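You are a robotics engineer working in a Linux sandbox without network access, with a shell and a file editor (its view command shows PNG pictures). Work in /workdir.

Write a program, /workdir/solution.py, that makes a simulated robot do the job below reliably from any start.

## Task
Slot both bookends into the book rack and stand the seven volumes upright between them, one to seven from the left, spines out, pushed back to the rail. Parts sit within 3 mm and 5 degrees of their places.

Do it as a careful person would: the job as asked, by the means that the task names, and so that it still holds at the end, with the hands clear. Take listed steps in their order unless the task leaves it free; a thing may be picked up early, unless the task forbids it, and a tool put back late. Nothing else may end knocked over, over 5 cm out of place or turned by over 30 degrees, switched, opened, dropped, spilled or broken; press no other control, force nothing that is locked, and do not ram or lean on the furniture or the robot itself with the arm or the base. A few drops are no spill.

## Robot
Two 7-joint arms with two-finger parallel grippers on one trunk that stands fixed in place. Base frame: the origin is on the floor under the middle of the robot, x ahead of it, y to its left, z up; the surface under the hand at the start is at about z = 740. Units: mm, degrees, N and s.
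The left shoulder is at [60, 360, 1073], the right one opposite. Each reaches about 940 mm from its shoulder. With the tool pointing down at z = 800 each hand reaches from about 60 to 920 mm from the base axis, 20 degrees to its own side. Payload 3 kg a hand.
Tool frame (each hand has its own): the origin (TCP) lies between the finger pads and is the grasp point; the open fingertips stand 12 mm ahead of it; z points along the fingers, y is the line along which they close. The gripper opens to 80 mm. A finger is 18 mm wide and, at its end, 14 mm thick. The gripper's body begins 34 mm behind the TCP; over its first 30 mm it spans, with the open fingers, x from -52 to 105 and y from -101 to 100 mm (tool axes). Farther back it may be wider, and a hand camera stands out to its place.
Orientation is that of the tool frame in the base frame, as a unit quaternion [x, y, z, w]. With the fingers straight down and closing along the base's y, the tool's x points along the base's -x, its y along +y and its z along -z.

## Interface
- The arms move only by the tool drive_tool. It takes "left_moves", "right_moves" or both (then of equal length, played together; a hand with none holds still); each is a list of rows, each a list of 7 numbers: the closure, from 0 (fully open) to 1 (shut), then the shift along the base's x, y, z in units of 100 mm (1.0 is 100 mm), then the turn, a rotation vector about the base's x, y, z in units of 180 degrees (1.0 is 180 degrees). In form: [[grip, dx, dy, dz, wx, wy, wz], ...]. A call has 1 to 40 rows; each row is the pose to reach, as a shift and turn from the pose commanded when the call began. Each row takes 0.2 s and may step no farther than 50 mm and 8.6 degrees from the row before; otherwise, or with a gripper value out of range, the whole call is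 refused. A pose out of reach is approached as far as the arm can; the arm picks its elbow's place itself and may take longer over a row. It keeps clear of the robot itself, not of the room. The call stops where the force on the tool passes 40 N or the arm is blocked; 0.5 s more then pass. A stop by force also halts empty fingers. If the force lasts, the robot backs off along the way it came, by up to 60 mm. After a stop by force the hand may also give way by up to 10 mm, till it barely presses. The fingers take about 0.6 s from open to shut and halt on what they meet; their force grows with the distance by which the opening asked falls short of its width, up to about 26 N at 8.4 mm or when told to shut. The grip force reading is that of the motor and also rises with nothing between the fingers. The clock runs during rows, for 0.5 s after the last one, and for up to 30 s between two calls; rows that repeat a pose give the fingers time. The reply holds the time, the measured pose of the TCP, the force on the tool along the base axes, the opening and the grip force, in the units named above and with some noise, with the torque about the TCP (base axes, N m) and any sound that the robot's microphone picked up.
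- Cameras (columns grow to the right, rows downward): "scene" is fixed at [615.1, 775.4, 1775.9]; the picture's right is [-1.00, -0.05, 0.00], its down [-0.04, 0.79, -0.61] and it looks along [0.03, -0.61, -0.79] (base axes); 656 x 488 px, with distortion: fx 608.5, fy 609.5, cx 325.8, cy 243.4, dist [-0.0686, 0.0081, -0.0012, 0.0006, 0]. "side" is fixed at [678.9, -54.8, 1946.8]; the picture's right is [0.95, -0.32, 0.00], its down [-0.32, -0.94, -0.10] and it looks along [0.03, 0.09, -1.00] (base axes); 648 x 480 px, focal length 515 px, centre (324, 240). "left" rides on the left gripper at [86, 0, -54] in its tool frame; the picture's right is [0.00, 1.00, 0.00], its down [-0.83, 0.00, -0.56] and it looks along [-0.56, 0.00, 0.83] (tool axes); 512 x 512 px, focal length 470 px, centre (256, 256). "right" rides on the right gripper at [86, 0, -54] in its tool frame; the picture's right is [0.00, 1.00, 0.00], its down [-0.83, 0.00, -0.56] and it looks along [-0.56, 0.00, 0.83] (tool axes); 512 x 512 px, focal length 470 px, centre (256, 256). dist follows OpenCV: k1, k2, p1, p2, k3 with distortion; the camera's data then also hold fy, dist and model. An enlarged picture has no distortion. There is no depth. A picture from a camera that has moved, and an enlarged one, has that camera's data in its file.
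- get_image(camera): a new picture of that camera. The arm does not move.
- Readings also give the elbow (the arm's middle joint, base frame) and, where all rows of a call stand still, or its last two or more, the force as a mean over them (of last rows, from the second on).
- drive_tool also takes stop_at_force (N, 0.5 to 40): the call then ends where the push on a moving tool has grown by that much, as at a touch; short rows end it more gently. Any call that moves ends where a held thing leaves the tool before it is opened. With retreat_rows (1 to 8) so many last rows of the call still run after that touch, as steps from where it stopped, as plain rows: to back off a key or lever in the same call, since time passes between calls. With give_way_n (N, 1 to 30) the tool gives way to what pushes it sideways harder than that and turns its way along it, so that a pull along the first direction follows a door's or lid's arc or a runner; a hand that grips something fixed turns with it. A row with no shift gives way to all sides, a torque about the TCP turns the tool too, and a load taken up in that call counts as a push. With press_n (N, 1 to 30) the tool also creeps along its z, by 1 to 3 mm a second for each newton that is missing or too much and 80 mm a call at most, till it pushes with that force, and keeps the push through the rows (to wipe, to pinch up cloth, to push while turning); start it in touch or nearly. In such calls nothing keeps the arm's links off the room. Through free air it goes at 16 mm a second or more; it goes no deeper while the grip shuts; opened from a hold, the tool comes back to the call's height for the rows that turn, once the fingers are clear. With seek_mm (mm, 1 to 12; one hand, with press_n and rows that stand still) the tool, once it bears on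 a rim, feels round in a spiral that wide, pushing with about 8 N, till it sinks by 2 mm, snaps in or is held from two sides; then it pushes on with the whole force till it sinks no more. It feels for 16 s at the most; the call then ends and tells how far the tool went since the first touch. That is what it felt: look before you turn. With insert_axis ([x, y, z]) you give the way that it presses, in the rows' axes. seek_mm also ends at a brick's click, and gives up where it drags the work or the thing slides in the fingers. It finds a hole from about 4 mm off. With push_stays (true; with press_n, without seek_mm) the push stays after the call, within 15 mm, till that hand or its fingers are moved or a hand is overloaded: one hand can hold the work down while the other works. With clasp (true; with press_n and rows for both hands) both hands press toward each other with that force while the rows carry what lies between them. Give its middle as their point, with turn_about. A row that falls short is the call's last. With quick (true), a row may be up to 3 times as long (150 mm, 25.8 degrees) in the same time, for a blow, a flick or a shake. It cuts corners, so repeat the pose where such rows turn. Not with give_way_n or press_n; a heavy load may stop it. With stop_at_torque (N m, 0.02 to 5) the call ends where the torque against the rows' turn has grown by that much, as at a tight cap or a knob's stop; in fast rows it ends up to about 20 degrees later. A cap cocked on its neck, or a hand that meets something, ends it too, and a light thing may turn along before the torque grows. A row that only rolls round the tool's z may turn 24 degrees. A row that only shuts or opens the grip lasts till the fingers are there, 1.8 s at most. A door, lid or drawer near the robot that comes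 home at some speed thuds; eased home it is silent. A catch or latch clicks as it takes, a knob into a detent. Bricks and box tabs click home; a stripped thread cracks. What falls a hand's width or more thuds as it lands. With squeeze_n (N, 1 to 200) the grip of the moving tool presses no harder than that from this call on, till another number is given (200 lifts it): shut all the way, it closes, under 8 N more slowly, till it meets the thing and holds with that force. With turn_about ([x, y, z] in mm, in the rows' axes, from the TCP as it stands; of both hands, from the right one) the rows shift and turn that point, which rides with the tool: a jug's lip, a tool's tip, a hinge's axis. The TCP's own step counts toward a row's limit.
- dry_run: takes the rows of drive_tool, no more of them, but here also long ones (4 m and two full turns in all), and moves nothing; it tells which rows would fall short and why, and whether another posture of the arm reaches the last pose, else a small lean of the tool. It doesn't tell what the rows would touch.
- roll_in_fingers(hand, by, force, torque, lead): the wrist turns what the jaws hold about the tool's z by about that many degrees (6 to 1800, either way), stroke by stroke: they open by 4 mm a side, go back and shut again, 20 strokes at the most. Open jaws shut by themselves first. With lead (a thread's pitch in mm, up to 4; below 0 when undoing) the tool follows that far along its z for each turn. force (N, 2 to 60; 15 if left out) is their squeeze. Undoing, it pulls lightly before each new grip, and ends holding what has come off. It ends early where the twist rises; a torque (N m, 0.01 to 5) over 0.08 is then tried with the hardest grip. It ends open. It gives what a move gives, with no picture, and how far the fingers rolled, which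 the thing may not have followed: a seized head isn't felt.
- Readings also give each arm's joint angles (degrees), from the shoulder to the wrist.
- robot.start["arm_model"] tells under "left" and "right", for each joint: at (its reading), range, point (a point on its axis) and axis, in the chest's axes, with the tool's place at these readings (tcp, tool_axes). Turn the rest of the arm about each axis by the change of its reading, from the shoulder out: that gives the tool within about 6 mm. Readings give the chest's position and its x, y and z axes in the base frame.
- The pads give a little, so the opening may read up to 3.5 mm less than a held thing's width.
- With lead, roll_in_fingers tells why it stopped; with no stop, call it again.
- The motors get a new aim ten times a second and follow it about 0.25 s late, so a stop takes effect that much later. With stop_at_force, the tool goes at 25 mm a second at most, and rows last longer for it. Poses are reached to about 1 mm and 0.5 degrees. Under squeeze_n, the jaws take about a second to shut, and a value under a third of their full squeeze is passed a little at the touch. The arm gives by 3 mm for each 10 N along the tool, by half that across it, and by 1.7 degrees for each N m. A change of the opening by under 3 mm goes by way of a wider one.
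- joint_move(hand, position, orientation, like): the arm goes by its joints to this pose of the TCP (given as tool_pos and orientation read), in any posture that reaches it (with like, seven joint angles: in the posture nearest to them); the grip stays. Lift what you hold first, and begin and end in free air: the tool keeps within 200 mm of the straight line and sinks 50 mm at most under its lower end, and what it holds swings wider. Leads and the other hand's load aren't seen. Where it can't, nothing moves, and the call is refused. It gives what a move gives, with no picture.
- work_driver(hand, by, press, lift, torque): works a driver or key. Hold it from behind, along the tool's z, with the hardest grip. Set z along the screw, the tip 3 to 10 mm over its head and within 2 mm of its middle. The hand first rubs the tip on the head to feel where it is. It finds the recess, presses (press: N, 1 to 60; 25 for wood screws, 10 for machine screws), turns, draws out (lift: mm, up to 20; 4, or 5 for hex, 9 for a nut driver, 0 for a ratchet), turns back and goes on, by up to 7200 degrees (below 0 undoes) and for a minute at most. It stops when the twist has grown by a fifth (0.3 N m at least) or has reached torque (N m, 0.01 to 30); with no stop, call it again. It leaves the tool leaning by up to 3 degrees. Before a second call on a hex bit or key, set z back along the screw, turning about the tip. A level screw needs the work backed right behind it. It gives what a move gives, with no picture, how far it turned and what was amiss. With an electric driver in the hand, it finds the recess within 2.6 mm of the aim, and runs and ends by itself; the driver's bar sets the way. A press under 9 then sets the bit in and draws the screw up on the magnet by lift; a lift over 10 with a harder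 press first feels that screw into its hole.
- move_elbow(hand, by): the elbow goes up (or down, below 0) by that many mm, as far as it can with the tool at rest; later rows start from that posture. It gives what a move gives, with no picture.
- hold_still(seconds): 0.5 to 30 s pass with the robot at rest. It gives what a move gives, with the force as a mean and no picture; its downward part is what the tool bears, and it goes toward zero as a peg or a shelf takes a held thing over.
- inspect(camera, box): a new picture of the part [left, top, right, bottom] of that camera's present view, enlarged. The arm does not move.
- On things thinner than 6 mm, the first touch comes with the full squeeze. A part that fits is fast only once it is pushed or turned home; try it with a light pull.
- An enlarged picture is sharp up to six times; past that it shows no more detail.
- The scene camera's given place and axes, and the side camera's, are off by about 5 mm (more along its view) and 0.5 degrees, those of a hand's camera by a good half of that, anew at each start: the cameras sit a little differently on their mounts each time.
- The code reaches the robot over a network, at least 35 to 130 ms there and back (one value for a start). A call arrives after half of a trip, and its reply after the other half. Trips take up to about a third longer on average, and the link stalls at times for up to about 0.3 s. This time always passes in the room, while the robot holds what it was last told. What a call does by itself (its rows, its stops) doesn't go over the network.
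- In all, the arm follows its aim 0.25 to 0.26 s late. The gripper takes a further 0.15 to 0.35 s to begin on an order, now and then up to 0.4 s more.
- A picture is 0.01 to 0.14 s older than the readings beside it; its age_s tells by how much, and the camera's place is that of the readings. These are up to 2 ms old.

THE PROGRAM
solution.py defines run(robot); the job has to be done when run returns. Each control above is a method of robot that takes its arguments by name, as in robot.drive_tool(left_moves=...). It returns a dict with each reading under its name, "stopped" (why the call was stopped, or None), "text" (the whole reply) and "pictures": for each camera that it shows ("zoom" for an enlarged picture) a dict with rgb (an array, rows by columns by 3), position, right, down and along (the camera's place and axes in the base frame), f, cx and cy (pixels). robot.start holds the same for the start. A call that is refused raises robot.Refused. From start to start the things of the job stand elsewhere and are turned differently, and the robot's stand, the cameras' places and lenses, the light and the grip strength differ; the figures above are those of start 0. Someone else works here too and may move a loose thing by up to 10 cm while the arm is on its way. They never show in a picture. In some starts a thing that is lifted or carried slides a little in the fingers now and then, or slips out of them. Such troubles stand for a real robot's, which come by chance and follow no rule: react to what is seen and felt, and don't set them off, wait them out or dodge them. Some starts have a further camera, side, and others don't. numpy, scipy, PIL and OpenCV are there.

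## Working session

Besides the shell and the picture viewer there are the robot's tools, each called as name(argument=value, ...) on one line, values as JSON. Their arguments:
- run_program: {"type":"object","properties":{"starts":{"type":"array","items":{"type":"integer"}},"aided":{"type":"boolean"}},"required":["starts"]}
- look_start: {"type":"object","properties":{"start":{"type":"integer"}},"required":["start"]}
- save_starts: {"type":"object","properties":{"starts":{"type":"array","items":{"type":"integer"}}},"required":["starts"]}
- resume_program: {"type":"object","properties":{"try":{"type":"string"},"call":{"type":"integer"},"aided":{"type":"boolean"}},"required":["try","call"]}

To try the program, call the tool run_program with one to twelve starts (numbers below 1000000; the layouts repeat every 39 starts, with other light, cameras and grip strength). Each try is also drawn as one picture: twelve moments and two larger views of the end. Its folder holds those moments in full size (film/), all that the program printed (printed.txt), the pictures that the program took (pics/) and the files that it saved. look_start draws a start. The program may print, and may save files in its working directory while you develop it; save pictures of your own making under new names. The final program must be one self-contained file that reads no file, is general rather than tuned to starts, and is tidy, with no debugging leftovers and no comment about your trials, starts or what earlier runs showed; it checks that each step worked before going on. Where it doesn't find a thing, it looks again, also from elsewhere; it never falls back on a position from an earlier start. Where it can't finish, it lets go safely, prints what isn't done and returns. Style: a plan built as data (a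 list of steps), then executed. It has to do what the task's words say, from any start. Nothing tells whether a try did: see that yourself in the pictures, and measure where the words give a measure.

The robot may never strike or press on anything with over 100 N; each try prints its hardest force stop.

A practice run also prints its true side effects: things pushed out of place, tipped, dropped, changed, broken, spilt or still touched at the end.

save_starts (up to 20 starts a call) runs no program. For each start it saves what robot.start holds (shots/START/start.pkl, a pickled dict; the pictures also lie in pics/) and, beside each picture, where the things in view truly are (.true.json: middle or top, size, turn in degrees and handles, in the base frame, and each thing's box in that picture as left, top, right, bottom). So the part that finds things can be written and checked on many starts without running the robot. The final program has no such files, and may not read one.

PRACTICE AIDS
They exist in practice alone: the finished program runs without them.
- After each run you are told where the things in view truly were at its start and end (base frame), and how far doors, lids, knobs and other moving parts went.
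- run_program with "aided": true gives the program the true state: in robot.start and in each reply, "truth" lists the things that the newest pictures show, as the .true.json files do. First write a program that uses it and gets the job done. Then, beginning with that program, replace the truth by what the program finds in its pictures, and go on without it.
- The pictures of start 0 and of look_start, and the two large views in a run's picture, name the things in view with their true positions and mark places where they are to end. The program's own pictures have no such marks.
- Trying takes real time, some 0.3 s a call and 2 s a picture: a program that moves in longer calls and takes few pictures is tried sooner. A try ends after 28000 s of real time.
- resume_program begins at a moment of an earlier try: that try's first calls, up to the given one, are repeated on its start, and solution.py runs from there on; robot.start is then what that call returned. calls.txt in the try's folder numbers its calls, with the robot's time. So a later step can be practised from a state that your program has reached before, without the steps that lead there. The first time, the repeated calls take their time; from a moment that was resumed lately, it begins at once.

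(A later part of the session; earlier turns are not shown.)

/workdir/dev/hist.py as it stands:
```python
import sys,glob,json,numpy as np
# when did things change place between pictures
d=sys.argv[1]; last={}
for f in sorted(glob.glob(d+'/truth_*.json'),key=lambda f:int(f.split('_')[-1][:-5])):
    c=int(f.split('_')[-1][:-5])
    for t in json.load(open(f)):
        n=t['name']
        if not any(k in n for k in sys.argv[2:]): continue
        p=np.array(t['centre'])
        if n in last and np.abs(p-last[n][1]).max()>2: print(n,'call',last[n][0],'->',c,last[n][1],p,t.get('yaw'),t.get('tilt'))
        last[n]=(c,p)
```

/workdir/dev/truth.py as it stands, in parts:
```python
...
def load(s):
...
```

```bash
cd /workdir; sed -n '52,56p;83,87p;675,680p' runs/018_start112/replies.txt | cut -c1-230; grep -hE "move rack|  rail|  down [TF]|measure" runs/018_start{83,90,94,98,101,108,109,111,113}/log.txt | awk '!/measure/{print} /measure/{print "      ->",$5,$6,$7,$8,$9}' | cut -c1-130 | grep -A3 "tow"; sed -n '1114,1123p' runs/018_start112/replies.txt | cut -c1-230; grep -B14 -m1 "met something" runs/018_start112/log.txt | cut -c1-150
```

```text
52 115.2 drive_tool  ('l', 17, [867.9, 99.8, 966.3], 'w', 42.2, 0.1, 'F', [0.0, 0.2, 0.7], 'T', [0.01, -0.01, -0.01]) 
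53 116.2 drive_tool  ('l', 2, [863.7, 98.5, 964.5], 'w', 42.2, 0.1, 'F', [-0.2, 0.3, 0.3], 'T', [0.02, 0.01, 0.02]) 
54 118.3 drive_tool  ('l', 8, [862.3, 94.6, 841.9], 'w', 42.2, 0.0, 'F', [0.0, -0.2, 0.7], 'T', [-0.01, 0.02, -0.03]) 
55 121.5 drive_tool  ('l', 23, [871.4, 94.1, 823.3], 'w', 42.2, 0.0, 'F', [0.3, -0.6, 1.1], 'T', [0.13, 0.02, 0.06]) stopped in row 13 (left hand): the force on the tool changed by as muc
56 122.9 drive_tool  ('l', 4, [871.5, 94.4, 824.0], 'w', 42.2, 0.0, 'F', [-0.2, -0.8, 1.3], 'T', [0.18, 0.04, 0.08]) 
83 174.2 drive_tool  ('l', 17, [865.2, 97.7, 968.1], 'w', 42.1, 0.2, 'F', [0.2, 0.1, -0.1], 'T', [-0.01, 0.01, 0.01]) 
84 175.1 drive_tool  ('l', 2, [863.0, 97.1, 965.2], 'w', 42.1, 0.0, 'F', [-0.1, -0.1, -0.1], 'T', [-0.02, 0.0, -0.02]) 
85 177.3 drive_tool  ('l', 8, [861.9, 97.6, 838.3], 'w', 42.1, 0.1, 'F', [-0.4, 0.7, 0.5], 'T', [0.03, -0.02, -0.01]) 
86 180.5 drive_tool  ('l', 22, [872.6, 92.8, 821.7], 'w', 42.1, 0.2, 'F', [-0.4, 0.3, 0.4], 'T', [0.03, 0.01, 0.0]) stopped in row 13 (left hand): the force on the tool changed by as muc
87 181.9 drive_tool  ('l', 4, [872.5, 93.7, 821.6], 'w', 42.1, 0.0, 'F', [0.0, -1.0, 2.1], 'T', [0.22, 0.12, -0.01]) 
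675 1247.8 drive_tool  ('l', 17, [865.3, 98.3, 962.3], 'w', 42.0, 0.1, 'F', [0.0, 0.5, -0.5], 'T', [0.04, 0.0, 0.02]) 
676 1248.8 drive_tool  ('l', 2, [863.6, 98.1, 965.8], 'w', 42.0, 0.0, 'F', [0.1, -0.7, -0.1], 'T', [-0.01, 0.01, -0.01]) 
677 1250.9 drive_tool  ('l', 8, [863.1, 97.7, 841.8], 'w', 42.0, 0.2, 'F', [0.6, 0.7, -0.6], 'T', [0.01, -0.01, -0.01]) 
678 1256.1 drive_tool  ('l', 23, [881.9, 88.6, 800.8], 'w', 42.0, 0.1, 'F', [0.9, -0.4, -0.2], 'T', [0.0, 0.01, -0.01]) 
679 1257.9 drive_tool  ('l', 4, [882.0, 88.7, 801.0], 'w', 21.8, 25.1, 'F', [5.4, -2.8, -0.2], 'T', [-0.01, 0.5, 0.04]) 
680 1262.0 drive_tool  ('l', 18, [749.9, 66.9, 802.8], 'w', 21.6, 24.8, 'F', [6.5, 3.9, 0.2], 'T', [-0.42, 0.2, 0.34]) 
[87 c44] move rack left tow [-100.   61.   55.] [ 0.3  0.  -1. ] [714.1  38.9 740.   34.5]
[111 c49]   rail True 14.30 [-1.2, 0.4, 1.2] [0.2 0.3 0.1]
[115 c50]   down True [718.5  40.1 742.4  34.5] 14.30 [7.3, 3.3, 1.9] [0.33, -0.23, 0.01]
      -> [718.7 40.2 740. 34.4] 0.99
--
[89 c45] move rack right tow [100.  61.  55.] [-0.5  0.  -0.9] [ 775.3  106.7  740.  -155. ]
[115 c49]   rail True 14.40 [0.0, 1.0, -0.7] [-0.  -0.1 -0. ]
[120 c50]   down True [ 777.9  104.7  740.2 -155.6] 14.50 [1.6, -1.5, 1.1] [0.08, -0.4, -0.18]
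      -> [ 775.9 104.6 740. -155.7]
--
[91 c40] move rack left tow [-55.   58.4  61. ] [ 0.   0.5 -0.8] [697.7  59.7 740.  -88.1]
[113 c45]   rail True 24.30 [1.9, 0.5, 0.2] [ 0.6 -0.  -0. ]
      -> in row 10 (left hand):
[116 c46]   down False [ 778.6   73.4  747.3 -100.9] 0.00 [0.1, -0.2, -0.5] [-0.02, -0.06, -0.01]
--
[160 c70] move rack left tow [-55.   59.1  61. ] [ 0.   0.4 -0.9] [698.2  64.7 740.  -86. ]
[182 c75]   rail True 21.10 [3.1, -1.2, -0.1] [ 0.5  0.  -0. ]
[186 c76]   down True [702.5  67.  743.  -85.5] 20.80 [8.4, 3.4, 4.4] [-0.14, 0.37, 0.2]
      -> [702.4 69. 740. -85.5] 0.98
--
[84 c39] move rack right tow [55.  59.1 61. ] [ 0.   0.4 -0.9] [ 725.5  -55.3  740.  -105.2]
[108 c44]   rail True 21.00 [5.8, 0.8, 0.3] [ 0.6 -0.1  0.1]
[112 c45]   down True [ 728.7  -56.5  742.7 -105.8] 20.70 [5.9, -1.7, 2.3] [0.2, 0.46, -0.43]
      -> [ 728.3 -57.3 740. -106.6]
--
[79 c35] move rack left tow [-55.   59.1  61. ] [ 0.3  0.4 -0.9] [738.   21.3 740.  -81. ]
[103 c40]   rail True 20.70 [7.4, -2.5, 1.5] [-0.7 -0.  -0.2]
[106 c41]   down True [744.1  25.1 743.5 -80.4] 20.70 [8.5, 4.9, 7.4] [-0.21, 0.62, 0.14]
      -> [743.8 26.4 740. -80.1] 1.00
--
[74 c32] move rack right tow [55. 61. 55.] [ 0.3  0.  -1. ] [700.7 -78.6 740.  -17.1]
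[101 c37]   rail True 14.60 [0.0, 0.3, 0.2] [ 0.1 -0.2 -0.2]
[103 c38]   down True [700.7 -74.3 740.2 -17.5] 14.60 [2.7, 7.1, 0.8] [-0.15, 0.15, -0.4]
      -> [700.6 -74.6 740. -17.7] 1.00
--
[94 c46] move rack left tow [-100.   61.   52.] [ 0.  0. -1.] [609.6 -23.2 740.  -24. ]
[130 c51]   rail True 14.50 [1.2, 2.8, -0.1] [ 0.   0.  -0.1]
[133 c52]   down True [609.5 -26.9 740.9 -24.5] 14.50 [2.9, -5.8, 0.2] [0.14, 0.2, -0.19]
      -> [611.7 -28.1 740. -24.5] 0.99
--
[83 c40] move rack left tow [100.  61.  52.] [-0.  0. -1.] [661.3  44.3 740.  155.7]
[121 c45]   rail False 0.10 [-0.3, 0.7, 0.3] [ 0.  0. -0.]
[121 c45]   down False [705.9  44.7 740.9 159.4] 0.10 [-0.3, 0.7, 0.3] [0.0, 0.01, 0.02]
      -> [789.8 51.1 740. 159.6] 0.99
[169 c75] move rack left tow [100.  61.  55.] [-0.7  0.  -0.7] [ 651.7   10.7  740.  -176. ]
[195 c80]   rail True 14.60 [2.5, 3.3, 0.9] [-0.4 -0.2 -0.2]
[200 c81]   down True [ 655.5    9.9  741.1 -176.7] 14.60 [6.2, 4.3, 1.6] [-0.02, -0.3, -0.34]
      -> [ 656.4 10.4 740. -176.8]
--
[90 c41] move rack right tow [-100.   61.   52.] [ 0.  0. -1.] [695.5  26.9 740.   36. ]
[113 c46]   rail True 14.30 [-6.1, -0.8, -0.2] [ 0.  -0.1  0.1]
[119 c47]   down True [698.3  26.  740.8  35.7] 14.30 [5.0, -1.4, -3.3] [0.15, 0.19, -0.24]
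      -> [701.2 27.5 740. 35.8] 0.99
1114 2097.2 drive_tool  ('l', 2, [398.9, 428.8, 1100.8], 'w', 49.0, 0.0, 'F', [0.1, 0.2, -0.5], 'T', [-0.01, 0.03, 0.0]) 
1115 2098.6 move_elbow  
1116 2099.6 drive_tool  ('l', 2, [400.1, 429.8, 1099.5], 'w', 49.0, 0.0, 'F', [0.2, -0.1, 0.1], 'T', [0.02, -0.03, 0.02]) 
1117 2100.4 move_elbow  
1118 2106.2 drive_tool  ('r', 22, [649.7, -84.9, 1076.1], 'w', 27.0, 24.8, 'F', [0.5, 0.7, 0.7], 'T', [0.0, 0.08, -0.01]) 
1119 2107.1 drive_tool  ('r', 2, [651.7, -86.8, 1073.0], 'w', 27.0, 24.6, 'F', [1.0, 0.1, 0.1], 'T', [0.02, 0.15, 0.02]) 
1120 None get_image right 
1121 2109.3 drive_tool  ('r', 2, [651.3, -88.1, 1065.4], 'w', 27.0, 24.9, 'F', [0.7, -0.6, -0.5], 'T', [0.05, 0.12, 0.01]) 
1122 2110.1 drive_tool  ('r', 1, [651.4, -87.1, 1065.4], 'w', 27.0, 25.4, 'F', [-0.7, -1.1, 0.1], 'T', [-0.02, 0.1, 0.0]) 
1123 2113.3 drive_tool  ('r', 15, [652.5, -87.0, 1051.3], 'w', 27.0, 25.2, 'F', [1.4, 0.4, 1.0], 'T', [-0.04, 0.05, -0.02]) stopped in row 13 (right hand): the force on the tool changed by as mu
[2050 c1091]   stands 1 0.97 [ 0.  -0.4  0. ] MISS [-0.6 -0.4  0. ] yaw 0.4 tilt 0
[2050 c1091]   stands 2 0.97 [ 1.3 -0.5  0. ] MISS [-0.6 -1.5  0. ] yaw -0.6 tilt 0
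[2050 c1091]   stands 3 0.97 [ 0.8 -0.4  0.2] MISS [-0.4 -1.  -0. ] yaw 0.4 tilt 0
[2050 c1091]   stands 4 0.96 [ 0.4 -0.7  0. ] MISS [-0.4 -0.5  0. ] yaw 0.4 tilt 0
[2050 c1091]   stands 5 0.96 [ 0.1 -0.7  0.1] MISS [-1.2 -0.1 -0. ] yaw 0.4 tilt 0
[2050 c1091]   stands 6 0.96 [-0.2 -0.8  0.1] MISS [-1.3 -0.2 -0. ] yaw 0.4 tilt 0
[2050 c1091] == stand volume 7
[2055 c1094] volume 7 0.84 [0.4 0.4 0.4] MISS [-0.1 -0.3  0.5] yaw 0.0 tilt 90
[2058 c1098]   again 0.97 [-0.2  0.  -0.6]
[2065 c1100]   take 7 -0.33 26.90 [0.8, -1.8, -0.3] [-0.05, -0.02, -0.05]
[2080 c1107]   hold 0.95 [ 0.7 -0.9  0.6  0.3] 27.00 MISS [ 0.5  0.1 -0.9] yaw 0.1 tilt 45
[2088 c1110]   take 7 0.92 27.00 [3.5, 1.0, 0.2] [-0.08, -0.03, -0.03]
[2107 c1120]   hold 0.95 [ 0.1 -0.1  0.9  0.2] 27.00 MISS [ 1.   0.4 -2. ] yaw -0.2 tilt 0
[2107 c1120]   rack [ 0.4  0.1 -0. ] 0.98 MISS [-1.  -0.6  0. ] yaw 0.4 tilt 0
[2113 c1123] TROUBLE volume 7 met something on its way down
```

```bash
cd /workdir; cat > dev/lean.py <<'EOF'
import sys,glob,json,numpy as np
for d in sys.argv[1:]:
    out={1:[],-1:[]}; R=None
    for f in sorted(glob.glob(d+'/truth_*.json'),key=lambda f:int(f.split('_')[-1][:-5])):
        T=json.load(open(f)); c=int(f.split('_')[-1][:-5])
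        R=next((t for t in T if t['name']=='book rack'),R)
        if R is None: continue
        a=np.radians(R['yaw']); M=np.array([[np.cos(a),np.sin(a)],[-np.sin(a),np.cos(a)]])
        for t in T:
            if 'bookend' in t['name'] and abs(t['centre'][2]-830)<3:
                p=M@(np.array(t['centre'][:2])-R['centre'][:2])
                if abs(abs(p[0])-82.5)<6 and abs(p[1])<6:
                    v='%.0f/%d'%(abs(p[0]),t['tilt']); o=out[int(np.sign(p[0]))]
                    if not o or o[-1][1]!=v: o.append((c,v))
    print(d[5:],'L',*['%d:%s'%x for x in out[-1]],' | R',*['%d:%s'%x for x in out[1]])
EOF
python dev/lean.py runs/01[78]*; grep -A3 -E "insert" runs/018_start112/log.txt | cut -c1-120; grep -A4 "^784 \|^785 " runs/018_start112/replies.txt | head -0
```

```text
017_start1 L 112:84/2 502:82/0  | R 141:84/1 238:85/2
017_start2 L 123:85/2 454:83/0  | R 150:84/2 462:82/0
017_start26 L 76:84/1 104:84/2 467:84/1  | R 104:85/2 474:83/0
017_start3 L 85:84/1 229:84/2 415:82/0  | R 111:85/2
018_start101 L 93:80/2 221:83/0  | R 172:84/2 284:82/0 294:81/1
018_start105 L 91:85/2  | R 114:84/2 205:82/0 240:81/1 260:80/2
018_start108 L 149:84/2  | R 173:85/2 266:84/1 276:85/1 296:84/1 299:83/0 305:85/2 324:85/1 327:84/1
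018_start109 L 104:81/1 136:80/2 172:82/0  | R 136:84/1 478:85/1
018_start111 L 131:85/2  | R 162:84/1 214:84/2
018_start112 L 766:84/2  | R 793:84/1 838:84/2 905:80/1 1132:80/2 1151:80/1 1161:80/2
018_start113 L 143:81/1 214:83/0  | R 171:84/2
018_start83 L  | R
018_start89 L 117:81/1 185:82/0  | R 143:85/2
018_start90 L 267:82/0  | R
018_start94 L 126:82/0 195:84/1 248:84/2  | R 151:84/2 245:84/1 248:83/1 254:81/1 301:80/2 304:81/1
018_start98 L 98:84/2  | R 120:84/1 171:84/2
[1407 c758]   insert 0 19.01 [2.0, -0.4, -2.3] [-0.04, -0.11, 0.02]
[1412 c761] == slot the right bookend
[1420 c766] bookend right 29.57 MISS [0.2 0.9 0.4] yaw 0.4 tilt 1
[1431 c772]   take right 0.70 1.90 [0.0, 2.8, -0.2] [0.29, -0.02, 0.06]
--
[1460 c786]   insert 0 19.17 [0.9, 0.6, -2.5] [0.01, -0.06, 0.0]
[1464 c789] == stand volume 1
[1468 c793] volume 1 0.92 [0.9 1.1 0.1] MISS [0.2 0.2 0.5] yaw 0.6 tilt 90
[1472 c797]   again 0.96 [0.  0.2 0.1]
```

```bash
cd /workdir; for s in 83 90 94 98 101 108 109 111 112 113 89 105; do echo "== $s"; python dev/hist.py runs/018_start$s holder card pad stamp; done 2>&1 | cut -c1-150; python dev/hist.py runs/018_start90 yellow rack; sed -n '46,52p' runs/018_start90/replies.txt | cut -c1-200
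```

```text
== 83
book card call 21 -> 21 [ 900. -255.  740.] [1010. -245.  740.] None None
book card call 21 -> 23 [1010. -245.  740.] [ 900. -255.  740.] None None
book card call 23 -> 23 [ 900. -255.  740.] [1010. -245.  740.] None None
book card call 23 -> 41 [1010. -245.  740.] [ 900. -255.  740.] None None
book card call 41 -> 41 [ 900. -255.  740.] [1010. -245.  740.] None None
book card call 41 -> 69 [1010. -245.  740.] [ 900. -255.  740.] None None
book card call 71 -> 71 [ 900. -255.  740.] [1010. -245.  740.] None None
book card call 71 -> 101 [1010. -245.  740.] [ 900. -255.  740.] None None
book card call 103 -> 103 [ 900. -255.  740.] [1010. -245.  740.] None None
book card call 103 -> 139 [1010. -245.  740.] [ 900. -255.  740.] None None
book card call 141 -> 141 [ 900. -255.  740.] [1010. -245.  740.] None None
book card call 141 -> 174 [1010. -245.  740.] [ 900. -255.  740.] None None
book card call 174 -> 174 [ 900. -255.  740.] [1010. -245.  740.] None None
== 90
book card call 8 -> 8 [ 850. -255.  740.] [ 960. -245.  740.] None None
book card call 8 -> 11 [ 960. -245.  740.] [ 850. -255.  740.] None None
book card call 21 -> 21 [ 850. -255.  740.] [ 960. -245.  740.] None None
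book card call 21 -> 24 [ 960. -245.  740.] [ 850. -255.  740.] None None
book card call 24 -> 24 [ 850. -255.  740.] [ 960. -245.  740.] None None
book card call 24 -> 42 [ 960. -245.  740.] [ 850. -255.  740.] None None
book card call 72 -> 72 [ 850. -255.  740.] [ 960. -245.  740.] None None
book card call 72 -> 105 [ 960. -245.  740.] [ 850. -255.  740.] None None
book card call 108 -> 108 [ 850. -255.  740.] [ 960. -245.  740.] None None
book card call 108 -> 173 [ 960. -245.  740.] [ 850. -255.  740.] None None
book card call 176 -> 176 [ 850. -255.  740.] [ 960. -245.  740.] None None
book card call 176 -> 240 [ 960. -245.  740.] [ 850. -255.  740.] None None
book card call 242 -> 242 [ 850. -255.  740.] [ 960. -245.  740.] None None
book card call 242 -> 267 [ 960. -245.  740.] [ 850. -255.  740.] None None
book card call 279 -> 279 [ 850. -255.  740.] [ 960. -245.  740.] None None
book card call 279 -> 312 [ 960. -245.  740.] [ 850. -255.  740.] None None
book card call 312 -> 312 [ 850. -255.  740.] [ 960. -245.  740.] None None
book card call 312 -> 318 [ 960. -245.  740.] [ 850. -255.  740.] None None
book card call 331 -> 331 [ 850. -255.  740.] [ 960. -245.  740.] None None
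book card call 331 -> 369 [ 960. -245.  740.] [ 850. -255.  740.] None None
book card call 369 -> 369 [ 850. -255.  740.] [ 960. -245.  740.] None None
book card call 369 -> 375 [ 960. -245.  740.] [ 850. -255.  740.] None None
book card call 388 -> 388 [ 850. -255.  740.] [ 960. -245.  740.] None None
book card call 388 -> 421 [ 960. -245.  740.] [ 850. -255.  740.] None None
book card call 421 -> 421 [ 850. -255.  740.] [ 960. -245.  740.] None None
== 94
book card call 5 -> 5 [ 900. -205.  740.] [1010. -195.  740.] None None
book card call 5 -> 7 [1010. -195.  740.] [ 900. -205.  740.] None None
book card call 16 -> 16 [ 900. -205.  740.] [1010. -195.  740.] None None
book card call 16 -> 18 [1010. -195.  740.] [ 900. -205.  740.] None None
book card call 18 -> 18 [ 900. -205.  740.] [1010. -195.  740.] None None
book card call 18 -> 37 [1010. -195.  740.] [ 900. -205.  740.] None None
book card call 65 -> 65 [ 900. -205.  740.] [1010. -195.  740.] None None
book card call 65 -> 67 [1010. -195.  740.] [ 900. -205.  740.] None None
book card call 67 -> 67 [ 900. -205.  740.] [1010. -195.  740.] None None
book card call 67 -> 93 [1010. -195.  740.] [ 900. -205.  740.] None None
book card call 95 -> 95 [ 900. -205.  740.] [1010. -195.  740.] None None
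book card call 95 -> 111 [1010. -195.  740.] [ 900. -205.  740.] None None
book card call 138 -> 138 [ 900. -205.  740.] [1010. -195.  740.] None None
book card call 138 -> 151 [1010. -195.  740.] [ 900. -205.  740.] None None
book card call 151 -> 151 [ 900. -205.  740.] [1010. -195.  740.] None None
book card call 151 -> 160 [1010. -195.  740.] [ 900. -205.  740.] None None
book card call 160 -> 160 [ 900. -205.  740.] [1010. -195.  740.] None None
book card call 160 -> 238 [1010. -195.  740.] [ 900. -205.  740.] None None
book card call 238 -> 238 [ 900. -205.  740.] [1010. -195.  740.] None None
book card call 238 -> 245 [1010. -195.  740.] [ 900. -205.  740.] None None
book card call 245 -> 245 [ 900. -205.  740.] [1010. -195.  740.] None None
book card call 245 -> 248 [1010. -195.  740.] [ 900. -205.  740.] None None
book card call 248 -> 248 [ 900. -205.  740.] [1010. -195.  740.] None None
book card call 248 -> 264 [1010. -195.  740.] [ 900. -205.  740.] None None
book card call 266 -> 266 [ 900. -205.  740.] [1010. -195.  740.] None None
book card call 266 -> 269 [1010. -195.  740.] [ 900. -205.  740.] None None
book card call 269 -> 269 [ 900. -205.  740.] [1010. -195.  740.] None None
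book card call 269 -> 272 [1010. -195.  740.] [ 900. -205.  740.] None None
book card call 272 -> 272 [ 900. -205.  740.] [1010. -195.  740.] None None
book card call 272 -> 275 [1010. -195.  740.] [ 900. -205.  740.] None None
book card call 275 -> 275 [ 900. -205.  740.] [1010. -195.  740.] None None
book card call 275 -> 291 [1010. -195.  740.] [ 900. -205.  740.] None None
book card call 293 -> 293 [ 900. -205.  740.] [1010. -195.  740.] None None
book card call 293 -> 297 [1010. -195.  740.] [ 900. -205.  740.] None None
book card call 297 -> 297 [ 900. -205.  740.] [1010. -195.  740.] None None
book card call 297 -> 301 [1010. -195.  740.] [ 900. -205.  740.] None None
book card call 301 -> 301 [ 900. -205.  740.] [1010. -195.  740.] None None
book card call 301 -> 304 [1010. -195.  740.] [ 900. -205.  740.] None None
book card call 304 -> 304 [ 900. -205.  740.] [1010. -195.  740.] None None
== 98
book card call 17 -> 17 [ 850. -355.  740.] [ 960. -345.  740.] None None
book card call 17 -> 19 [ 960. -345.  740.] [ 850. -355.  740.] None None
book card call 19 -> 19 [ 850. -355.  740.] [ 960. -345.  740.] None None
book card call 19 -> 36 [ 960. -345.  740.] [ 850. -355.  740.] None None
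book card call 67 -> 67 [ 850. -355.  740.] [ 960. -345.  740.] None None
book card call 67 -> 84 [ 960. -345.  740.] [ 850. -355.  740.] None None
book card call 109 -> 109 [ 850. -355.  740.] [ 960. -345.  740.] None None
book card call 109 -> 120 [ 960. -345.  740.] [ 850. -355.  740.] None None
book card call 120 -> 120 [ 850. -355.  740.] [ 960. -345.  740.] None None
book card call 120 -> 125 [ 960. -345.  740.] [ 850. -355.  740.] None None
book card call 125 -> 125 [ 850. -355.  740.] [ 960. -345.  740.] None None
book card call 125 -> 218 [ 960. -345.  740.] [ 850. -355.  740.] None None
book card call 218 -> 218 [ 850. -355.  740.] [ 960. -345.  740.] None None
book card call 218 -> 226 [ 960. -345.  740.] [ 850. -355.  740.] None None
book card call 226 -> 226 [ 850. -355.  740.] [ 960. -345.  740.] None None
book card call 226 -> 271 [ 960. -345.  740.] [ 850. -355.  740.] None None
book card call 271 -> 271 [ 850. -355.  740.] [ 960. -345.  740.] None None
book card call 271 -> 275 [ 960. -345.  740.] [ 850. -355.  740.] None None
book card call 275 -> 275 [ 850. -355.  740.] [ 960. -345.  740.] None None
book card call 275 -> 367 [ 960. -345.  740.] [ 850. -355.  740.] None None
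book card call 367 -> 367 [ 850. -355.  740.] [ 960. -345.  740.] None None
book card call 367 -> 371 [ 960. -345.  740.] [ 850. -355.  740.] None None
book card call 371 -> 371 [ 850. -355.  740.] [ 960. -345.  740.] None None
book card call 371 -> 429 [ 960. -345.  740.] [ 850. -355.  740.] None None
book card call 441 -> 441 [ 850. -355.  740.] [ 960. -345.  740.] None None
book card call 441 -> 455 [ 960. -345.  740.] [ 850. -355.  740.] None None
book card call 470 -> 470 [ 850. -355.  740.] [ 960. -345.  740.] None None
== 101
book card call 21 -> 21 [ 950. -255.  740.] [1060. -245.  740.] None None
book card call 21 -> 33 [1060. -245.  740.] [ 950. -255.  740.] None None
book card call 33 -> 33 [ 950. -255.  740.] [1060. -245.  740.] None None
book card call 33 -> 57 [1060. -245.  740.] [ 950. -255.  740.] None None
book card call 60 -> 60 [ 950. -255.  740.] [1060. -245.  740.] None None
book card call 60 -> 93 [1060. -245.  740.] [ 950. -255.  740.] None None
book card call 93 -> 93 [ 950. -255.  740.] [1060. -245.  740.] None None
book card call 93 -> 103 [1060. -245.  740.] [ 950. -255.  740.] None None
book card call 106 -> 106 [ 950. -255.  740.] [1060. -245.  740.] None None
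book card call 106 -> 142 [1060. -245.  740.] [ 950. -255.  740.] None None
book card call 142 -> 142 [ 950. -255.  740.] [1060. -245.  740.] None None
book card call 142 -> 156 [1060. -245.  740.] [ 950. -255.  740.] None None
book card call 159 -> 159 [ 950. -255.  740.] [1060. -245.  740.] None None
book card call 159 -> 172 [1060. -245.  740.] [ 950. -255.  740.] None None
book card call 172 -> 172 [ 950. -255.  740.] [1060. -245.  740.] None None
book card call 172 -> 181 [1060. -245.  740.] [ 950. -255.  740.] None None
book card call 181 -> 181 [ 950. -255.  740.] [1060. -245.  740.] None None
book card call 181 -> 277 [1060. -245.  740.] [ 950. -255.  740.] None None
book card call 277 -> 277 [ 950. -255.  740.] [1060. -245.  740.] None None
book card call 277 -> 284 [1060. -245.  740.] [ 950. -255.  740.] None None
book card call 284 -> 284 [ 950. -255.  740.] [1060. -245.  740.] None None
book card call 284 -> 315 [1060. -245.  740.] [ 950. -255.  740.] None None
book card call 317 -> 317 [ 950. -255.  740.] [1060. -245.  740.] None None
book card call 317 -> 334 [1060. -245.  740.] [ 950. -255.  740.] None None
book card call 336 -> 336 [ 950. -255.  740.] [1060. -245.  740.] None None
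== 108
book card call 16 -> 16 [ 850. -355.  740.] [ 960. -345.  740.] None None
book card call 16 -> 28 [ 960. -345.  740.] [ 850. -355.  740.] None None
book card call 28 -> 28 [ 850. -355.  740.] [ 960. -345.  740.] None None
book card call 28 -> 45 [ 960. -345.  740.] [ 850. -355.  740.] None None
book card call 57 -> 57 [ 850. -355.  740.] [ 960. -345.  740.] None None
book card call 57 -> 75 [ 960. -345.  740.] [ 850. -355.  740.] None None
book card call 86 -> 86 [ 850. -355.  740.] [ 960. -345.  740.] None None
book card call 86 -> 88 [ 960. -345.  740.] [ 850. -355.  740.] None None
book card call 88 -> 88 [ 850. -355.  740.] [ 960. -345.  740.] None None
book card call 88 -> 119 [ 960. -345.  740.] [ 850. -355.  740.] None None
book card call 149 -> 149 [ 850. -355.  740.] [ 960. -345.  740.] None None
book card call 149 -> 161 [ 960. -345.  740.] [ 850. -355.  740.] None None
book card call 173 -> 173 [ 850. -355.  740.] [ 960. -345.  740.] None None
book card call 173 -> 177 [ 960. -345.  740.] [ 850. -355.  740.] None None
book card call 177 -> 177 [ 850. -355.  740.] [ 960. -345.  740.] None None
book card call 177 -> 262 [ 960. -345.  740.] [ 850. -355.  740.] None None
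book card call 262 -> 262 [ 850. -355.  740.] [ 960. -345.  740.] None None
book card call 262 -> 266 [ 960. -345.  740.] [ 850. -355.  740.] None None
book card call 266 -> 266 [ 850. -355.  740.] [ 960. -345.  740.] None None
book card call 266 -> 269 [ 960. -345.  740.] [ 850. -355.  740.] None None
book card call 269 -> 269 [ 850. -355.  740.] [ 960. -345.  740.] None None
book card call 269 -> 290 [ 960. -345.  740.] [ 850. -355.  740.] None None
book card call 292 -> 292 [ 850. -355.  740.] [ 960. -345.  740.] None None
book card call 292 -> 296 [ 960. -345.  740.] [ 850. -355.  740.] None None
book card call 296 -> 296 [ 850. -355.  740.] [ 960. -345.  740.] None None
book card call 296 -> 299 [ 960. -345.  740.] [ 850. -355.  740.] None None
book card call 299 -> 299 [ 850. -355.  740.] [ 960. -345.  740.] None None
book card call 299 -> 317 [ 960. -345.  740.] [ 850. -355.  740.] None None
book card call 320 -> 320 [ 850. -355.  740.] [ 960. -345.  740.] None None
book card call 320 -> 324 [ 960. -345.  740.] [ 850. -355.  740.] None None
book card call 324 -> 324 [ 850. -355.  740.] [ 960. -345.  740.] None None
book card call 324 -> 327 [ 960. -345.  740.] [ 850. -355.  740.] None None
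book card call 327 -> 327 [ 850. -355.  740.] [ 960. -345.  740.] None None
== 109
book card call 10 -> 10 [ 750. -355.  740.] [ 860. -345.  740.] None None
book card call 10 -> 12 [ 860. -345.  740.] [ 750. -355.  740.] None None
book card call 23 -> 23 [ 750. -355.  740.] [ 860. -345.  740.] None None
book card call 23 -> 26 [ 860. -345.  740.] [ 750. -355.  740.] None None
book card call 26 -> 26 [ 750. -355.  740.] [ 860. -345.  740.] None None
book card call 26 -> 43 [ 860. -345.  740.] [ 750. -355.  740.] None None
book card call 43 -> 43 [ 750. -355.  740.] [ 860. -345.  740.] None None
book card call 43 -> 68 [ 860. -345.  740.] [ 750. -355.  740.] None None
book card call 70 -> 70 [ 750. -355.  740.] [ 860. -345.  740.] None None
book card call 70 -> 91 [ 860. -345.  740.] [ 750. -355.  740.] None None
book card call 104 -> 104 [ 750. -355.  740.] [ 860. -345.  740.] None None
book card call 104 -> 119 [ 860. -345.  740.] [ 750. -355.  740.] None None
book card call 119 -> 119 [ 750. -355.  740.] [ 860. -345.  740.] None None
book card call 119 -> 122 [ 860. -345.  740.] [ 750. -355.  740.] None None
book card call 122 -> 122 [ 750. -355.  740.] [ 860. -345.  740.] None None
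book card call 122 -> 136 [ 860. -345.  740.] [ 750. -355.  740.] None None
book card call 136 -> 136 [ 750. -355.  740.] [ 860. -345.  740.] None None
book card call 136 -> 140 [ 860. -345.  740.] [ 750. -355.  740.] None None
book card call 140 -> 140 [ 750. -355.  740.] [ 860. -345.  740.] None None
book card call 140 -> 172 [ 860. -345.  740.] [ 750. -355.  740.] None None
book card call 172 -> 172 [ 750. -355.  740.] [ 860. -345.  740.] None None
book card call 172 -> 228 [ 860. -345.  740.] [ 750. -355.  740.] None None
book card call 228 -> 228 [ 750. -355.  740.] [ 860. -345.  740.] None None
book card call 228 -> 231 [ 860. -345.  740.] [ 750. -355.  740.] None None
book card call 231 -> 231 [ 750. -355.  740.] [ 860. -345.  740.] None None
book card call 231 -> 235 [ 860. -345.  740.] [ 750. -355.  740.] None None
book card call 235 -> 235 [ 750. -355.  740.] [ 860. -345.  740.] None None
book card call 235 -> 270 [ 860. -345.  740.] [ 750. -355.  740.] None None
book card call 270 -> 270 [ 750. -355.  740.] [ 860. -345.  740.] None None
book card call 270 -> 273 [ 860. -345.  740.] [ 750. -355.  740.] None None
book card call 273 -> 273 [ 750. -355.  740.] [ 860. -345.  740.] None None
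book card call 273 -> 277 [ 860. -345.  740.] [ 750. -355.  740.] None None
book card call 277 -> 277 [ 750. -355.  740.] [ 860. -345.  740.] None None
book card call 277 -> 316 [ 860. -345.  740.] [ 750. -355.  740.] None None
book card call 316 -> 316 [ 750. -355.  740.] [ 860. -345.  740.] None None
book card call 316 -> 346 [ 860. -345.  740.] [ 750. -355.  740.] None None
book card call 362 -> 362 [ 750. -355.  740.] [ 860. -345.  740.] None None
< truncated lines 207-290 >
...0.] [1010. -245.  740.] None None
book card call 295 -> 298 [1010. -245.  740.] [ 900. -255.  740.] None None
book card call 310 -> 310 [ 900. -255.  740.] [1010. -245.  740.] None None
book card call 310 -> 312 [1010. -245.  740.] [ 900. -255.  740.] None None
book card call 312 -> 312 [ 900. -255.  740.] [1010. -245.  740.] None None
book card call 312 -> 313 [1010. -245.  740.] [ 900. -255.  740.] None None
book card call 313 -> 313 [ 900. -255.  740.] [1010. -245.  740.] None None
book card call 313 -> 320 [1010. -245.  740.] [ 900. -255.  740.] None None
book card call 320 -> 320 [ 900. -255.  740.] [1010. -245.  740.] None None
book card call 320 -> 322 [1010. -245.  740.] [ 900. -255.  740.] None None
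book card call 332 -> 332 [ 900. -255.  740.] [1010. -245.  740.] None None
book card call 332 -> 335 [1010. -245.  740.] [ 900. -255.  740.] None None
book card call 335 -> 335 [ 900. -255.  740.] [1010. -245.  740.] None None
book card call 335 -> 353 [1010. -245.  740.] [ 900. -255.  740.] None None
book card call 353 -> 353 [ 900. -255.  740.] [1010. -245.  740.] None None
book card call 353 -> 355 [1010. -245.  740.] [ 900. -255.  740.] None None
book card call 367 -> 367 [ 900. -255.  740.] [1010. -245.  740.] None None
book card call 367 -> 369 [1010. -245.  740.] [ 900. -255.  740.] None None
book card call 369 -> 369 [ 900. -255.  740.] [1010. -245.  740.] None None
book card call 369 -> 390 [1010. -245.  740.] [ 900. -255.  740.] None None
book card call 390 -> 390 [ 900. -255.  740.] [1010. -245.  740.] None None
book card call 390 -> 393 [1010. -245.  740.] [ 900. -255.  740.] None None
book card call 405 -> 405 [ 900. -255.  740.] [1010. -245.  740.] None None
book card call 405 -> 407 [1010. -245.  740.] [ 900. -255.  740.] None None
book card call 407 -> 407 [ 900. -255.  740.] [1010. -245.  740.] None None
book card call 407 -> 424 [1010. -245.  740.] [ 900. -255.  740.] None None
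book card call 424 -> 424 [ 900. -255.  740.] [1010. -245.  740.] None None
book card call 424 -> 427 [1010. -245.  740.] [ 900. -255.  740.] None None
book card call 439 -> 439 [ 900. -255.  740.] [1010. -245.  740.] None None
book card call 439 -> 441 [1010. -245.  740.] [ 900. -255.  740.] None None
book card call 441 -> 441 [ 900. -255.  740.] [1010. -245.  740.] None None
book card call 441 -> 462 [1010. -245.  740.] [ 900. -255.  740.] None None
book card call 462 -> 462 [ 900. -255.  740.] [1010. -245.  740.] None None
book card call 462 -> 465 [1010. -245.  740.] [ 900. -255.  740.] None None
book card call 476 -> 476 [ 900. -255.  740.] [1010. -245.  740.] None None
book card call 476 -> 479 [1010. -245.  740.] [ 900. -255.  740.] None None
book card call 479 -> 479 [ 900. -255.  740.] [1010. -245.  740.] None None
book card call 479 -> 497 [1010. -245.  740.] [ 900. -255.  740.] None None
book card call 497 -> 497 [ 900. -255.  740.] [1010. -245.  740.] None None
book card call 497 -> 500 [1010. -245.  740.] [ 900. -255.  740.] None None
book card call 511 -> 511 [ 900. -255.  740.] [1010. -245.  740.] None None
book card call 511 -> 513 [1010. -245.  740.] [ 900. -255.  740.] None None
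book card call 513 -> 513 [ 900. -255.  740.] [1010. -245.  740.] None None
book card call 513 -> 532 [1010. -245.  740.] [ 900. -255.  740.] None None
book card call 532 -> 532 [ 900. -255.  740.] [1010. -245.  740.] None None
book card call 532 -> 535 [1010. -245.  740.] [ 900. -255.  740.] None None
book card call 546 -> 546 [ 900. -255.  740.] [1010. -245.  740.] None None
book card call 546 -> 548 [1010. -245.  740.] [ 900. -255.  740.] None None
book card call 548 -> 548 [ 900. -255.  740.] [1010. -245.  740.] None None
book card call 548 -> 564 [1010. -245.  740.] [ 900. -255.  740.] None None
book card call 564 -> 564 [ 900. -255.  740.] [1010. -245.  740.] None None
book card call 564 -> 567 [1010. -245.  740.] [ 900. -255.  740.] None None
book card call 578 -> 578 [ 900. -255.  740.] [1010. -245.  740.] None None
book card call 578 -> 581 [1010. -245.  740.] [ 900. -255.  740.] None None
book card call 581 -> 581 [ 900. -255.  740.] [1010. -245.  740.] None None
book card call 581 -> 600 [1010. -245.  740.] [ 900. -255.  740.] None None
book card call 600 -> 600 [ 900. -255.  740.] [1010. -245.  740.] None None
book card call 600 -> 603 [1010. -245.  740.] [ 900. -255.  740.] None None
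book card call 615 -> 615 [ 900. -255.  740.] [1010. -245.  740.] None None
book card call 615 -> 618 [1010. -245.  740.] [ 900. -255.  740.] None None
book card call 618 -> 618 [ 900. -255.  740.] [1010. -245.  740.] None None
book card call 618 -> 619 [1010. -245.  740.] [ 900. -255.  740.] None None
book card call 619 -> 619 [ 900. -255.  740.] [1010. -245.  740.] None None
book card call 619 -> 624 [1010. -245.  740.] [ 900. -255.  740.] None None
book card call 624 -> 624 [ 900. -255.  740.] [1010. -245.  740.] None None
book card call 624 -> 626 [1010. -245.  740.] [ 900. -255.  740.] None None
book card call 634 -> 634 [ 900. -255.  740.] [1010. -245.  740.] None None
book card call 634 -> 636 [1010. -245.  740.] [ 900. -255.  740.] None None
book card call 636 -> 636 [ 900. -255.  740.] [1010. -245.  740.] None None
book card call 636 -> 653 [1010. -245.  740.] [ 900. -255.  740.] None None
book card call 653 -> 653 [ 900. -255.  740.] [1010. -245.  740.] None None
book card call 653 -> 656 [1010. -245.  740.] [ 900. -255.  740.] None None
book card call 667 -> 667 [ 900. -255.  740.] [1010. -245.  740.] None None
book card call 667 -> 670 [1010. -245.  740.] [ 900. -255.  740.] None None
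book card call 670 -> 670 [ 900. -255.  740.] [1010. -245.  740.] None None
book card call 670 -> 687 [1010. -245.  740.] [ 900. -255.  740.] None None
book card call 701 -> 701 [ 900. -255.  740.] [1010. -245.  740.] None None
book card call 701 -> 719 [1010. -245.  740.] [ 900. -255.  740.] None None
book card call 733 -> 733 [ 900. -255.  740.] [1010. -245.  740.] None None
book card call 733 -> 753 [1010. -245.  740.] [ 900. -255.  740.] None None
book card call 780 -> 780 [ 900. -255.  740.] [1010. -245.  740.] None None
book card call 780 -> 793 [1010. -245.  740.] [ 900. -255.  740.] None None
book card call 793 -> 793 [ 900. -255.  740.] [1010. -245.  740.] None None
book card call 793 -> 797 [1010. -245.  740.] [ 900. -255.  740.] None None
book card call 797 -> 797 [ 900. -255.  740.] [1010. -245.  740.] None None
book card call 797 -> 887 [1010. -245.  740.] [ 900. -255.  740.] None None
book card call 887 -> 887 [ 900. -255.  740.] [1010. -245.  740.] None None
book card call 887 -> 896 [1010. -245.  740.] [ 900. -255.  740.] None None
book card call 896 -> 896 [ 900. -255.  740.] [1010. -245.  740.] None None
book card call 896 -> 940 [1010. -245.  740.] [ 900. -255.  740.] None None
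book card call 940 -> 940 [ 900. -255.  740.] [1010. -245.  740.] None None
book card call 940 -> 945 [1010. -245.  740.] [ 900. -255.  740.] None None
book card call 945 -> 945 [ 900. -255.  740.] [1010. -245.  740.] None None
book card call 945 -> 1043 [1010. -245.  740.] [ 900. -255.  740.] None None
book card call 1043 -> 1043 [ 900. -255.  740.] [1010. -245.  740.] None None
book card call 1043 -> 1046 [1010. -245.  740.] [ 900. -255.  740.] None None
book card call 1046 -> 1046 [ 900. -255.  740.] [1010. -245.  740.] None None
book card call 1046 -> 1120 [1010. -245.  740.] [ 900. -255.  740.] None None
== 113
book card call 6 -> 6 [ 850. -255.  740.] [ 960. -245.  740.] None None
book card call 6 -> 8 [ 960. -245.  740.] [ 850. -255.  740.] None None
book card call 17 -> 17 [ 850. -255.  740.] [ 960. -245.  740.] None None
book card call 17 -> 20 [ 960. -245.  740.] [ 850. -255.  740.] None None
book card call 20 -> 20 [ 850. -255.  740.] [ 960. -245.  740.] None None
book card call 20 -> 39 [ 960. -245.  740.] [ 850. -255.  740.] None None
book card call 39 -> 39 [ 850. -255.  740.] [ 960. -245.  740.] None None
book card call 39 -> 54 [ 960. -245.  740.] [ 850. -255.  740.] None None
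book card call 70 -> 70 [ 850. -255.  740.] [ 960. -245.  740.] None None
book card call 70 -> 89 [ 960. -245.  740.] [ 850. -255.  740.] None None
book card call 104 -> 104 [ 850. -255.  740.] [ 960. -245.  740.] None None
book card call 104 -> 126 [ 960. -245.  740.] [ 850. -255.  740.] None None
book card call 143 -> 143 [ 850. -255.  740.] [ 960. -245.  740.] None None
book card call 143 -> 155 [ 960. -245.  740.] [ 850. -255.  740.] None None
book card call 158 -> 158 [ 850. -255.  740.] [ 960. -245.  740.] None None
book card call 158 -> 171 [ 960. -245.  740.] [ 850. -255.  740.] None None
book card call 171 -> 171 [ 850. -255.  740.] [ 960. -245.  740.] None None
book card call 171 -> 174 [ 960. -245.  740.] [ 850. -255.  740.] None None
book card call 174 -> 174 [ 850. -255.  740.] [ 960. -245.  740.] None None
book card call 174 -> 267 [ 960. -245.  740.] [ 850. -255.  740.] None None
book card call 267 -> 267 [ 850. -255.  740.] [ 960. -245.  740.] None None
book card call 267 -> 274 [ 960. -245.  740.] [ 850. -255.  740.] None None
book card call 274 -> 274 [ 850. -255.  740.] [ 960. -245.  740.] None None
book card call 274 -> 316 [ 960. -245.  740.] [ 850. -255.  740.] None None
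book card call 316 -> 316 [ 850. -255.  740.] [ 960. -245.  740.] None None
book card call 316 -> 322 [ 960. -245.  740.] [ 850. -255.  740.] None None
book card call 322 -> 322 [ 850. -255.  740.] [ 960. -245.  740.] None None
book card call 322 -> 423 [ 960. -245.  740.] [ 850. -255.  740.] None None
book card call 423 -> 423 [ 850. -255.  740.] [ 960. -245.  740.] None None
book card call 423 -> 428 [ 960. -245.  740.] [ 850. -255.  740.] None None
book card call 428 -> 428 [ 850. -255.  740.] [ 960. -245.  740.] None None
book card call 428 -> 503 [ 960. -245.  740.] [ 850. -255.  740.] None None
book card call 546 -> 546 [ 850. -255.  740.] [ 960. -245.  740.] None None
== 89
book card call 30 -> 30 [ 950. -355.  740.] [1060. -345.  740.] None None
book card call 30 -> 48 [1060. -345.  740.] [ 950. -355.  740.] None None
book card call 48 -> 48 [ 950. -355.  740.] [1060. -345.  740.] None None
book card call 48 -> 81 [1060. -345.  740.] [ 950. -355.  740.] None None
book card call 117 -> 117 [ 950. -355.  740.] [1060. -345.  740.] None None
book card call 117 -> 130 [1060. -345.  740.] [ 950. -355.  740.] None None
book card call 143 -> 143 [ 950. -355.  740.] [1060. -345.  740.] None None
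book card call 143 -> 147 [1060. -345.  740.] [ 950. -355.  740.] None None
book card call 147 -> 147 [ 950. -355.  740.] [1060. -345.  740.] None None
book card call 147 -> 229 [1060. -345.  740.] [ 950. -355.  740.] None None
book card call 229 -> 229 [ 950. -355.  740.] [1060. -345.  740.] None None
book card call 229 -> 232 [1060. -345.  740.] [ 950. -355.  740.] None None
book card call 232 -> 232 [ 950. -355.  740.] [1060. -345.  740.] None None
book card call 232 -> 278 [1060. -345.  740.] [ 950. -355.  740.] None None
book card call 278 -> 278 [ 950. -355.  740.] [1060. -345.  740.] None None
book card call 278 -> 282 [1060. -345.  740.] [ 950. -355.  740.] None None
book card call 282 -> 282 [ 950. -355.  740.] [1060. -345.  740.] None None
book card call 282 -> 375 [1060. -345.  740.] [ 950. -355.  740.] None None
book card call 375 -> 375 [ 950. -355.  740.] [1060. -345.  740.] None None
book card call 375 -> 379 [1060. -345.  740.] [ 950. -355.  740.] None None
book card call 379 -> 379 [ 950. -355.  740.] [1060. -345.  740.] None None
book card call 379 -> 456 [1060. -345.  740.] [ 950. -355.  740.] None None
== 105
book card call 14 -> 14 [ 900. -305.  740.] [1010. -295.  740.] None None
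book card call 14 -> 16 [1010. -295.  740.] [ 900. -305.  740.] None None
book card call 16 -> 16 [ 900. -305.  740.] [1010. -295.  740.] None None
book card call 16 -> 30 [1010. -295.  740.] [ 900. -305.  740.] None None
book card call 30 -> 30 [ 900. -305.  740.] [1010. -295.  740.] None None
book card call 30 -> 62 [1010. -295.  740.] [ 900. -305.  740.] None None
book card call 62 -> 62 [ 900. -305.  740.] [1010. -295.  740.] None None
book card call 62 -> 91 [1010. -295.  740.] [ 900. -305.  740.] None None
book card call 91 -> 91 [ 900. -305.  740.] [1010. -295.  740.] None None
book card call 91 -> 99 [1010. -295.  740.] [ 900. -305.  740.] None None
book card call 102 -> 102 [ 900. -305.  740.] [1010. -295.  740.] None None
book card call 102 -> 114 [1010. -295.  740.] [ 900. -305.  740.] None None
book card call 114 -> 114 [ 900. -305.  740.] [1010. -295.  740.] None None
book card call 114 -> 117 [1010. -295.  740.] [ 900. -305.  740.] None None
book card call 117 -> 117 [ 900. -305.  740.] [1010. -295.  740.] None None
book card call 117 -> 202 [1010. -295.  740.] [ 900. -305.  740.] None None
book card call 202 -> 202 [ 900. -305.  740.] [1010. -295.  740.] None None
book card call 202 -> 205 [1010. -295.  740.] [ 900. -305.  740.] None None
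book card call 205 -> 205 [ 900. -305.  740.] [1010. -295.  740.] None None
book card call 205 -> 224 [1010. -295.  740.] [ 900. -305.  740.] None None
book card call 227 -> 227 [ 900. -305.  740.] [1010. -295.  740.] None None
book card call 227 -> 230 [1010. -295.  740.] [ 900. -305.  740.] None None
book card call 230 -> 230 [ 900. -305.  740.] [1010. -295.  740.] None None
book card call 230 -> 233 [1010. -295.  740.] [ 900. -305.  740.] None None
book card call 233 -> 233 [ 900. -305.  740.] [1010. -295.  740.] None None
book card call 233 -> 252 [1010. -295.  740.] [ 900. -305.  740.] None None
book card call 255 -> 255 [ 900. -305.  740.] [1010. -295.  740.] None None
book card call 255 -> 260 [1010. -295.  740.] [ 900. -305.  740.] None None
book card call 260 -> 260 [ 900. -305.  740.] [1010. -295.  740.] None None
book card call 260 -> 263 [1010. -295.  740.] [ 900. -305.  740.] None None
book card call 263 -> 263 [ 900. -305.  740.] [1010. -295.  740.] None None
book rack call 42 -> 58 [841.  40. 774.] [777. 104. 774.] -156.0 0
yellow volume call 42 -> 58 [ 686. -169.  800.] [ 671. -167.  800.] -101.0 90
book rack call 72 -> 91 [777. 104. 774.] [691.  56. 774.] -90.0 0
46 105.9 drive_tool  ('r', 16, [844.1, -96.7, 965.4], 'w', 42.1, 0.0, 'F', [0.8, 0.6, 0.3], 'T', [-0.01, 0.01, 0.0]) 
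47 108.2 drive_tool  ('r', 8, [843.0, -94.7, 834.7], 'w', 42.1, 0.0, 'F', [-1.3, 0.3, -1.0], 'T', [0.01, 0.04, 0.02]) 
48 113.4 drive_tool  ('r', 23, [853.6, -76.3, 794.5], 'w', 42.1, 0.1, 'F', [-0.2, -0.4, 0.2], 'T', [0.03, -0.02, 0.0]) 
49 115.2 drive_tool  ('r', 4, [853.6, -75.6, 794.9], 'w', 14.4, 45.4, 'F', [0.0, 1.0, -0.7], 'T', [0.08, 0.0, 0.03]) 
50 120.2 drive_tool  ('r', 22, [711.8, 7.8, 794.8], 'w', 14.5, 45.2, 'F', [1.6, -1.5, 1.1], 'T', [0.08, -0.4, -0.18]) 
51 122.0 drive_tool  ('r', 4, [710.2, 9.3, 794.6], 'w', 42.5, 0.1, 'F', [0.2, 0.0, 0.0], 'T', [-0.03, 0.02, 0.01]) 
52 123.4 drive_tool  ('r', 4, [689.4, -0.7, 833.5], 'w', 42.5, 0.1, 'F', [0.3, 0.4, 0.0], 'T', [0.0, -0.04, -0.03]) 
```

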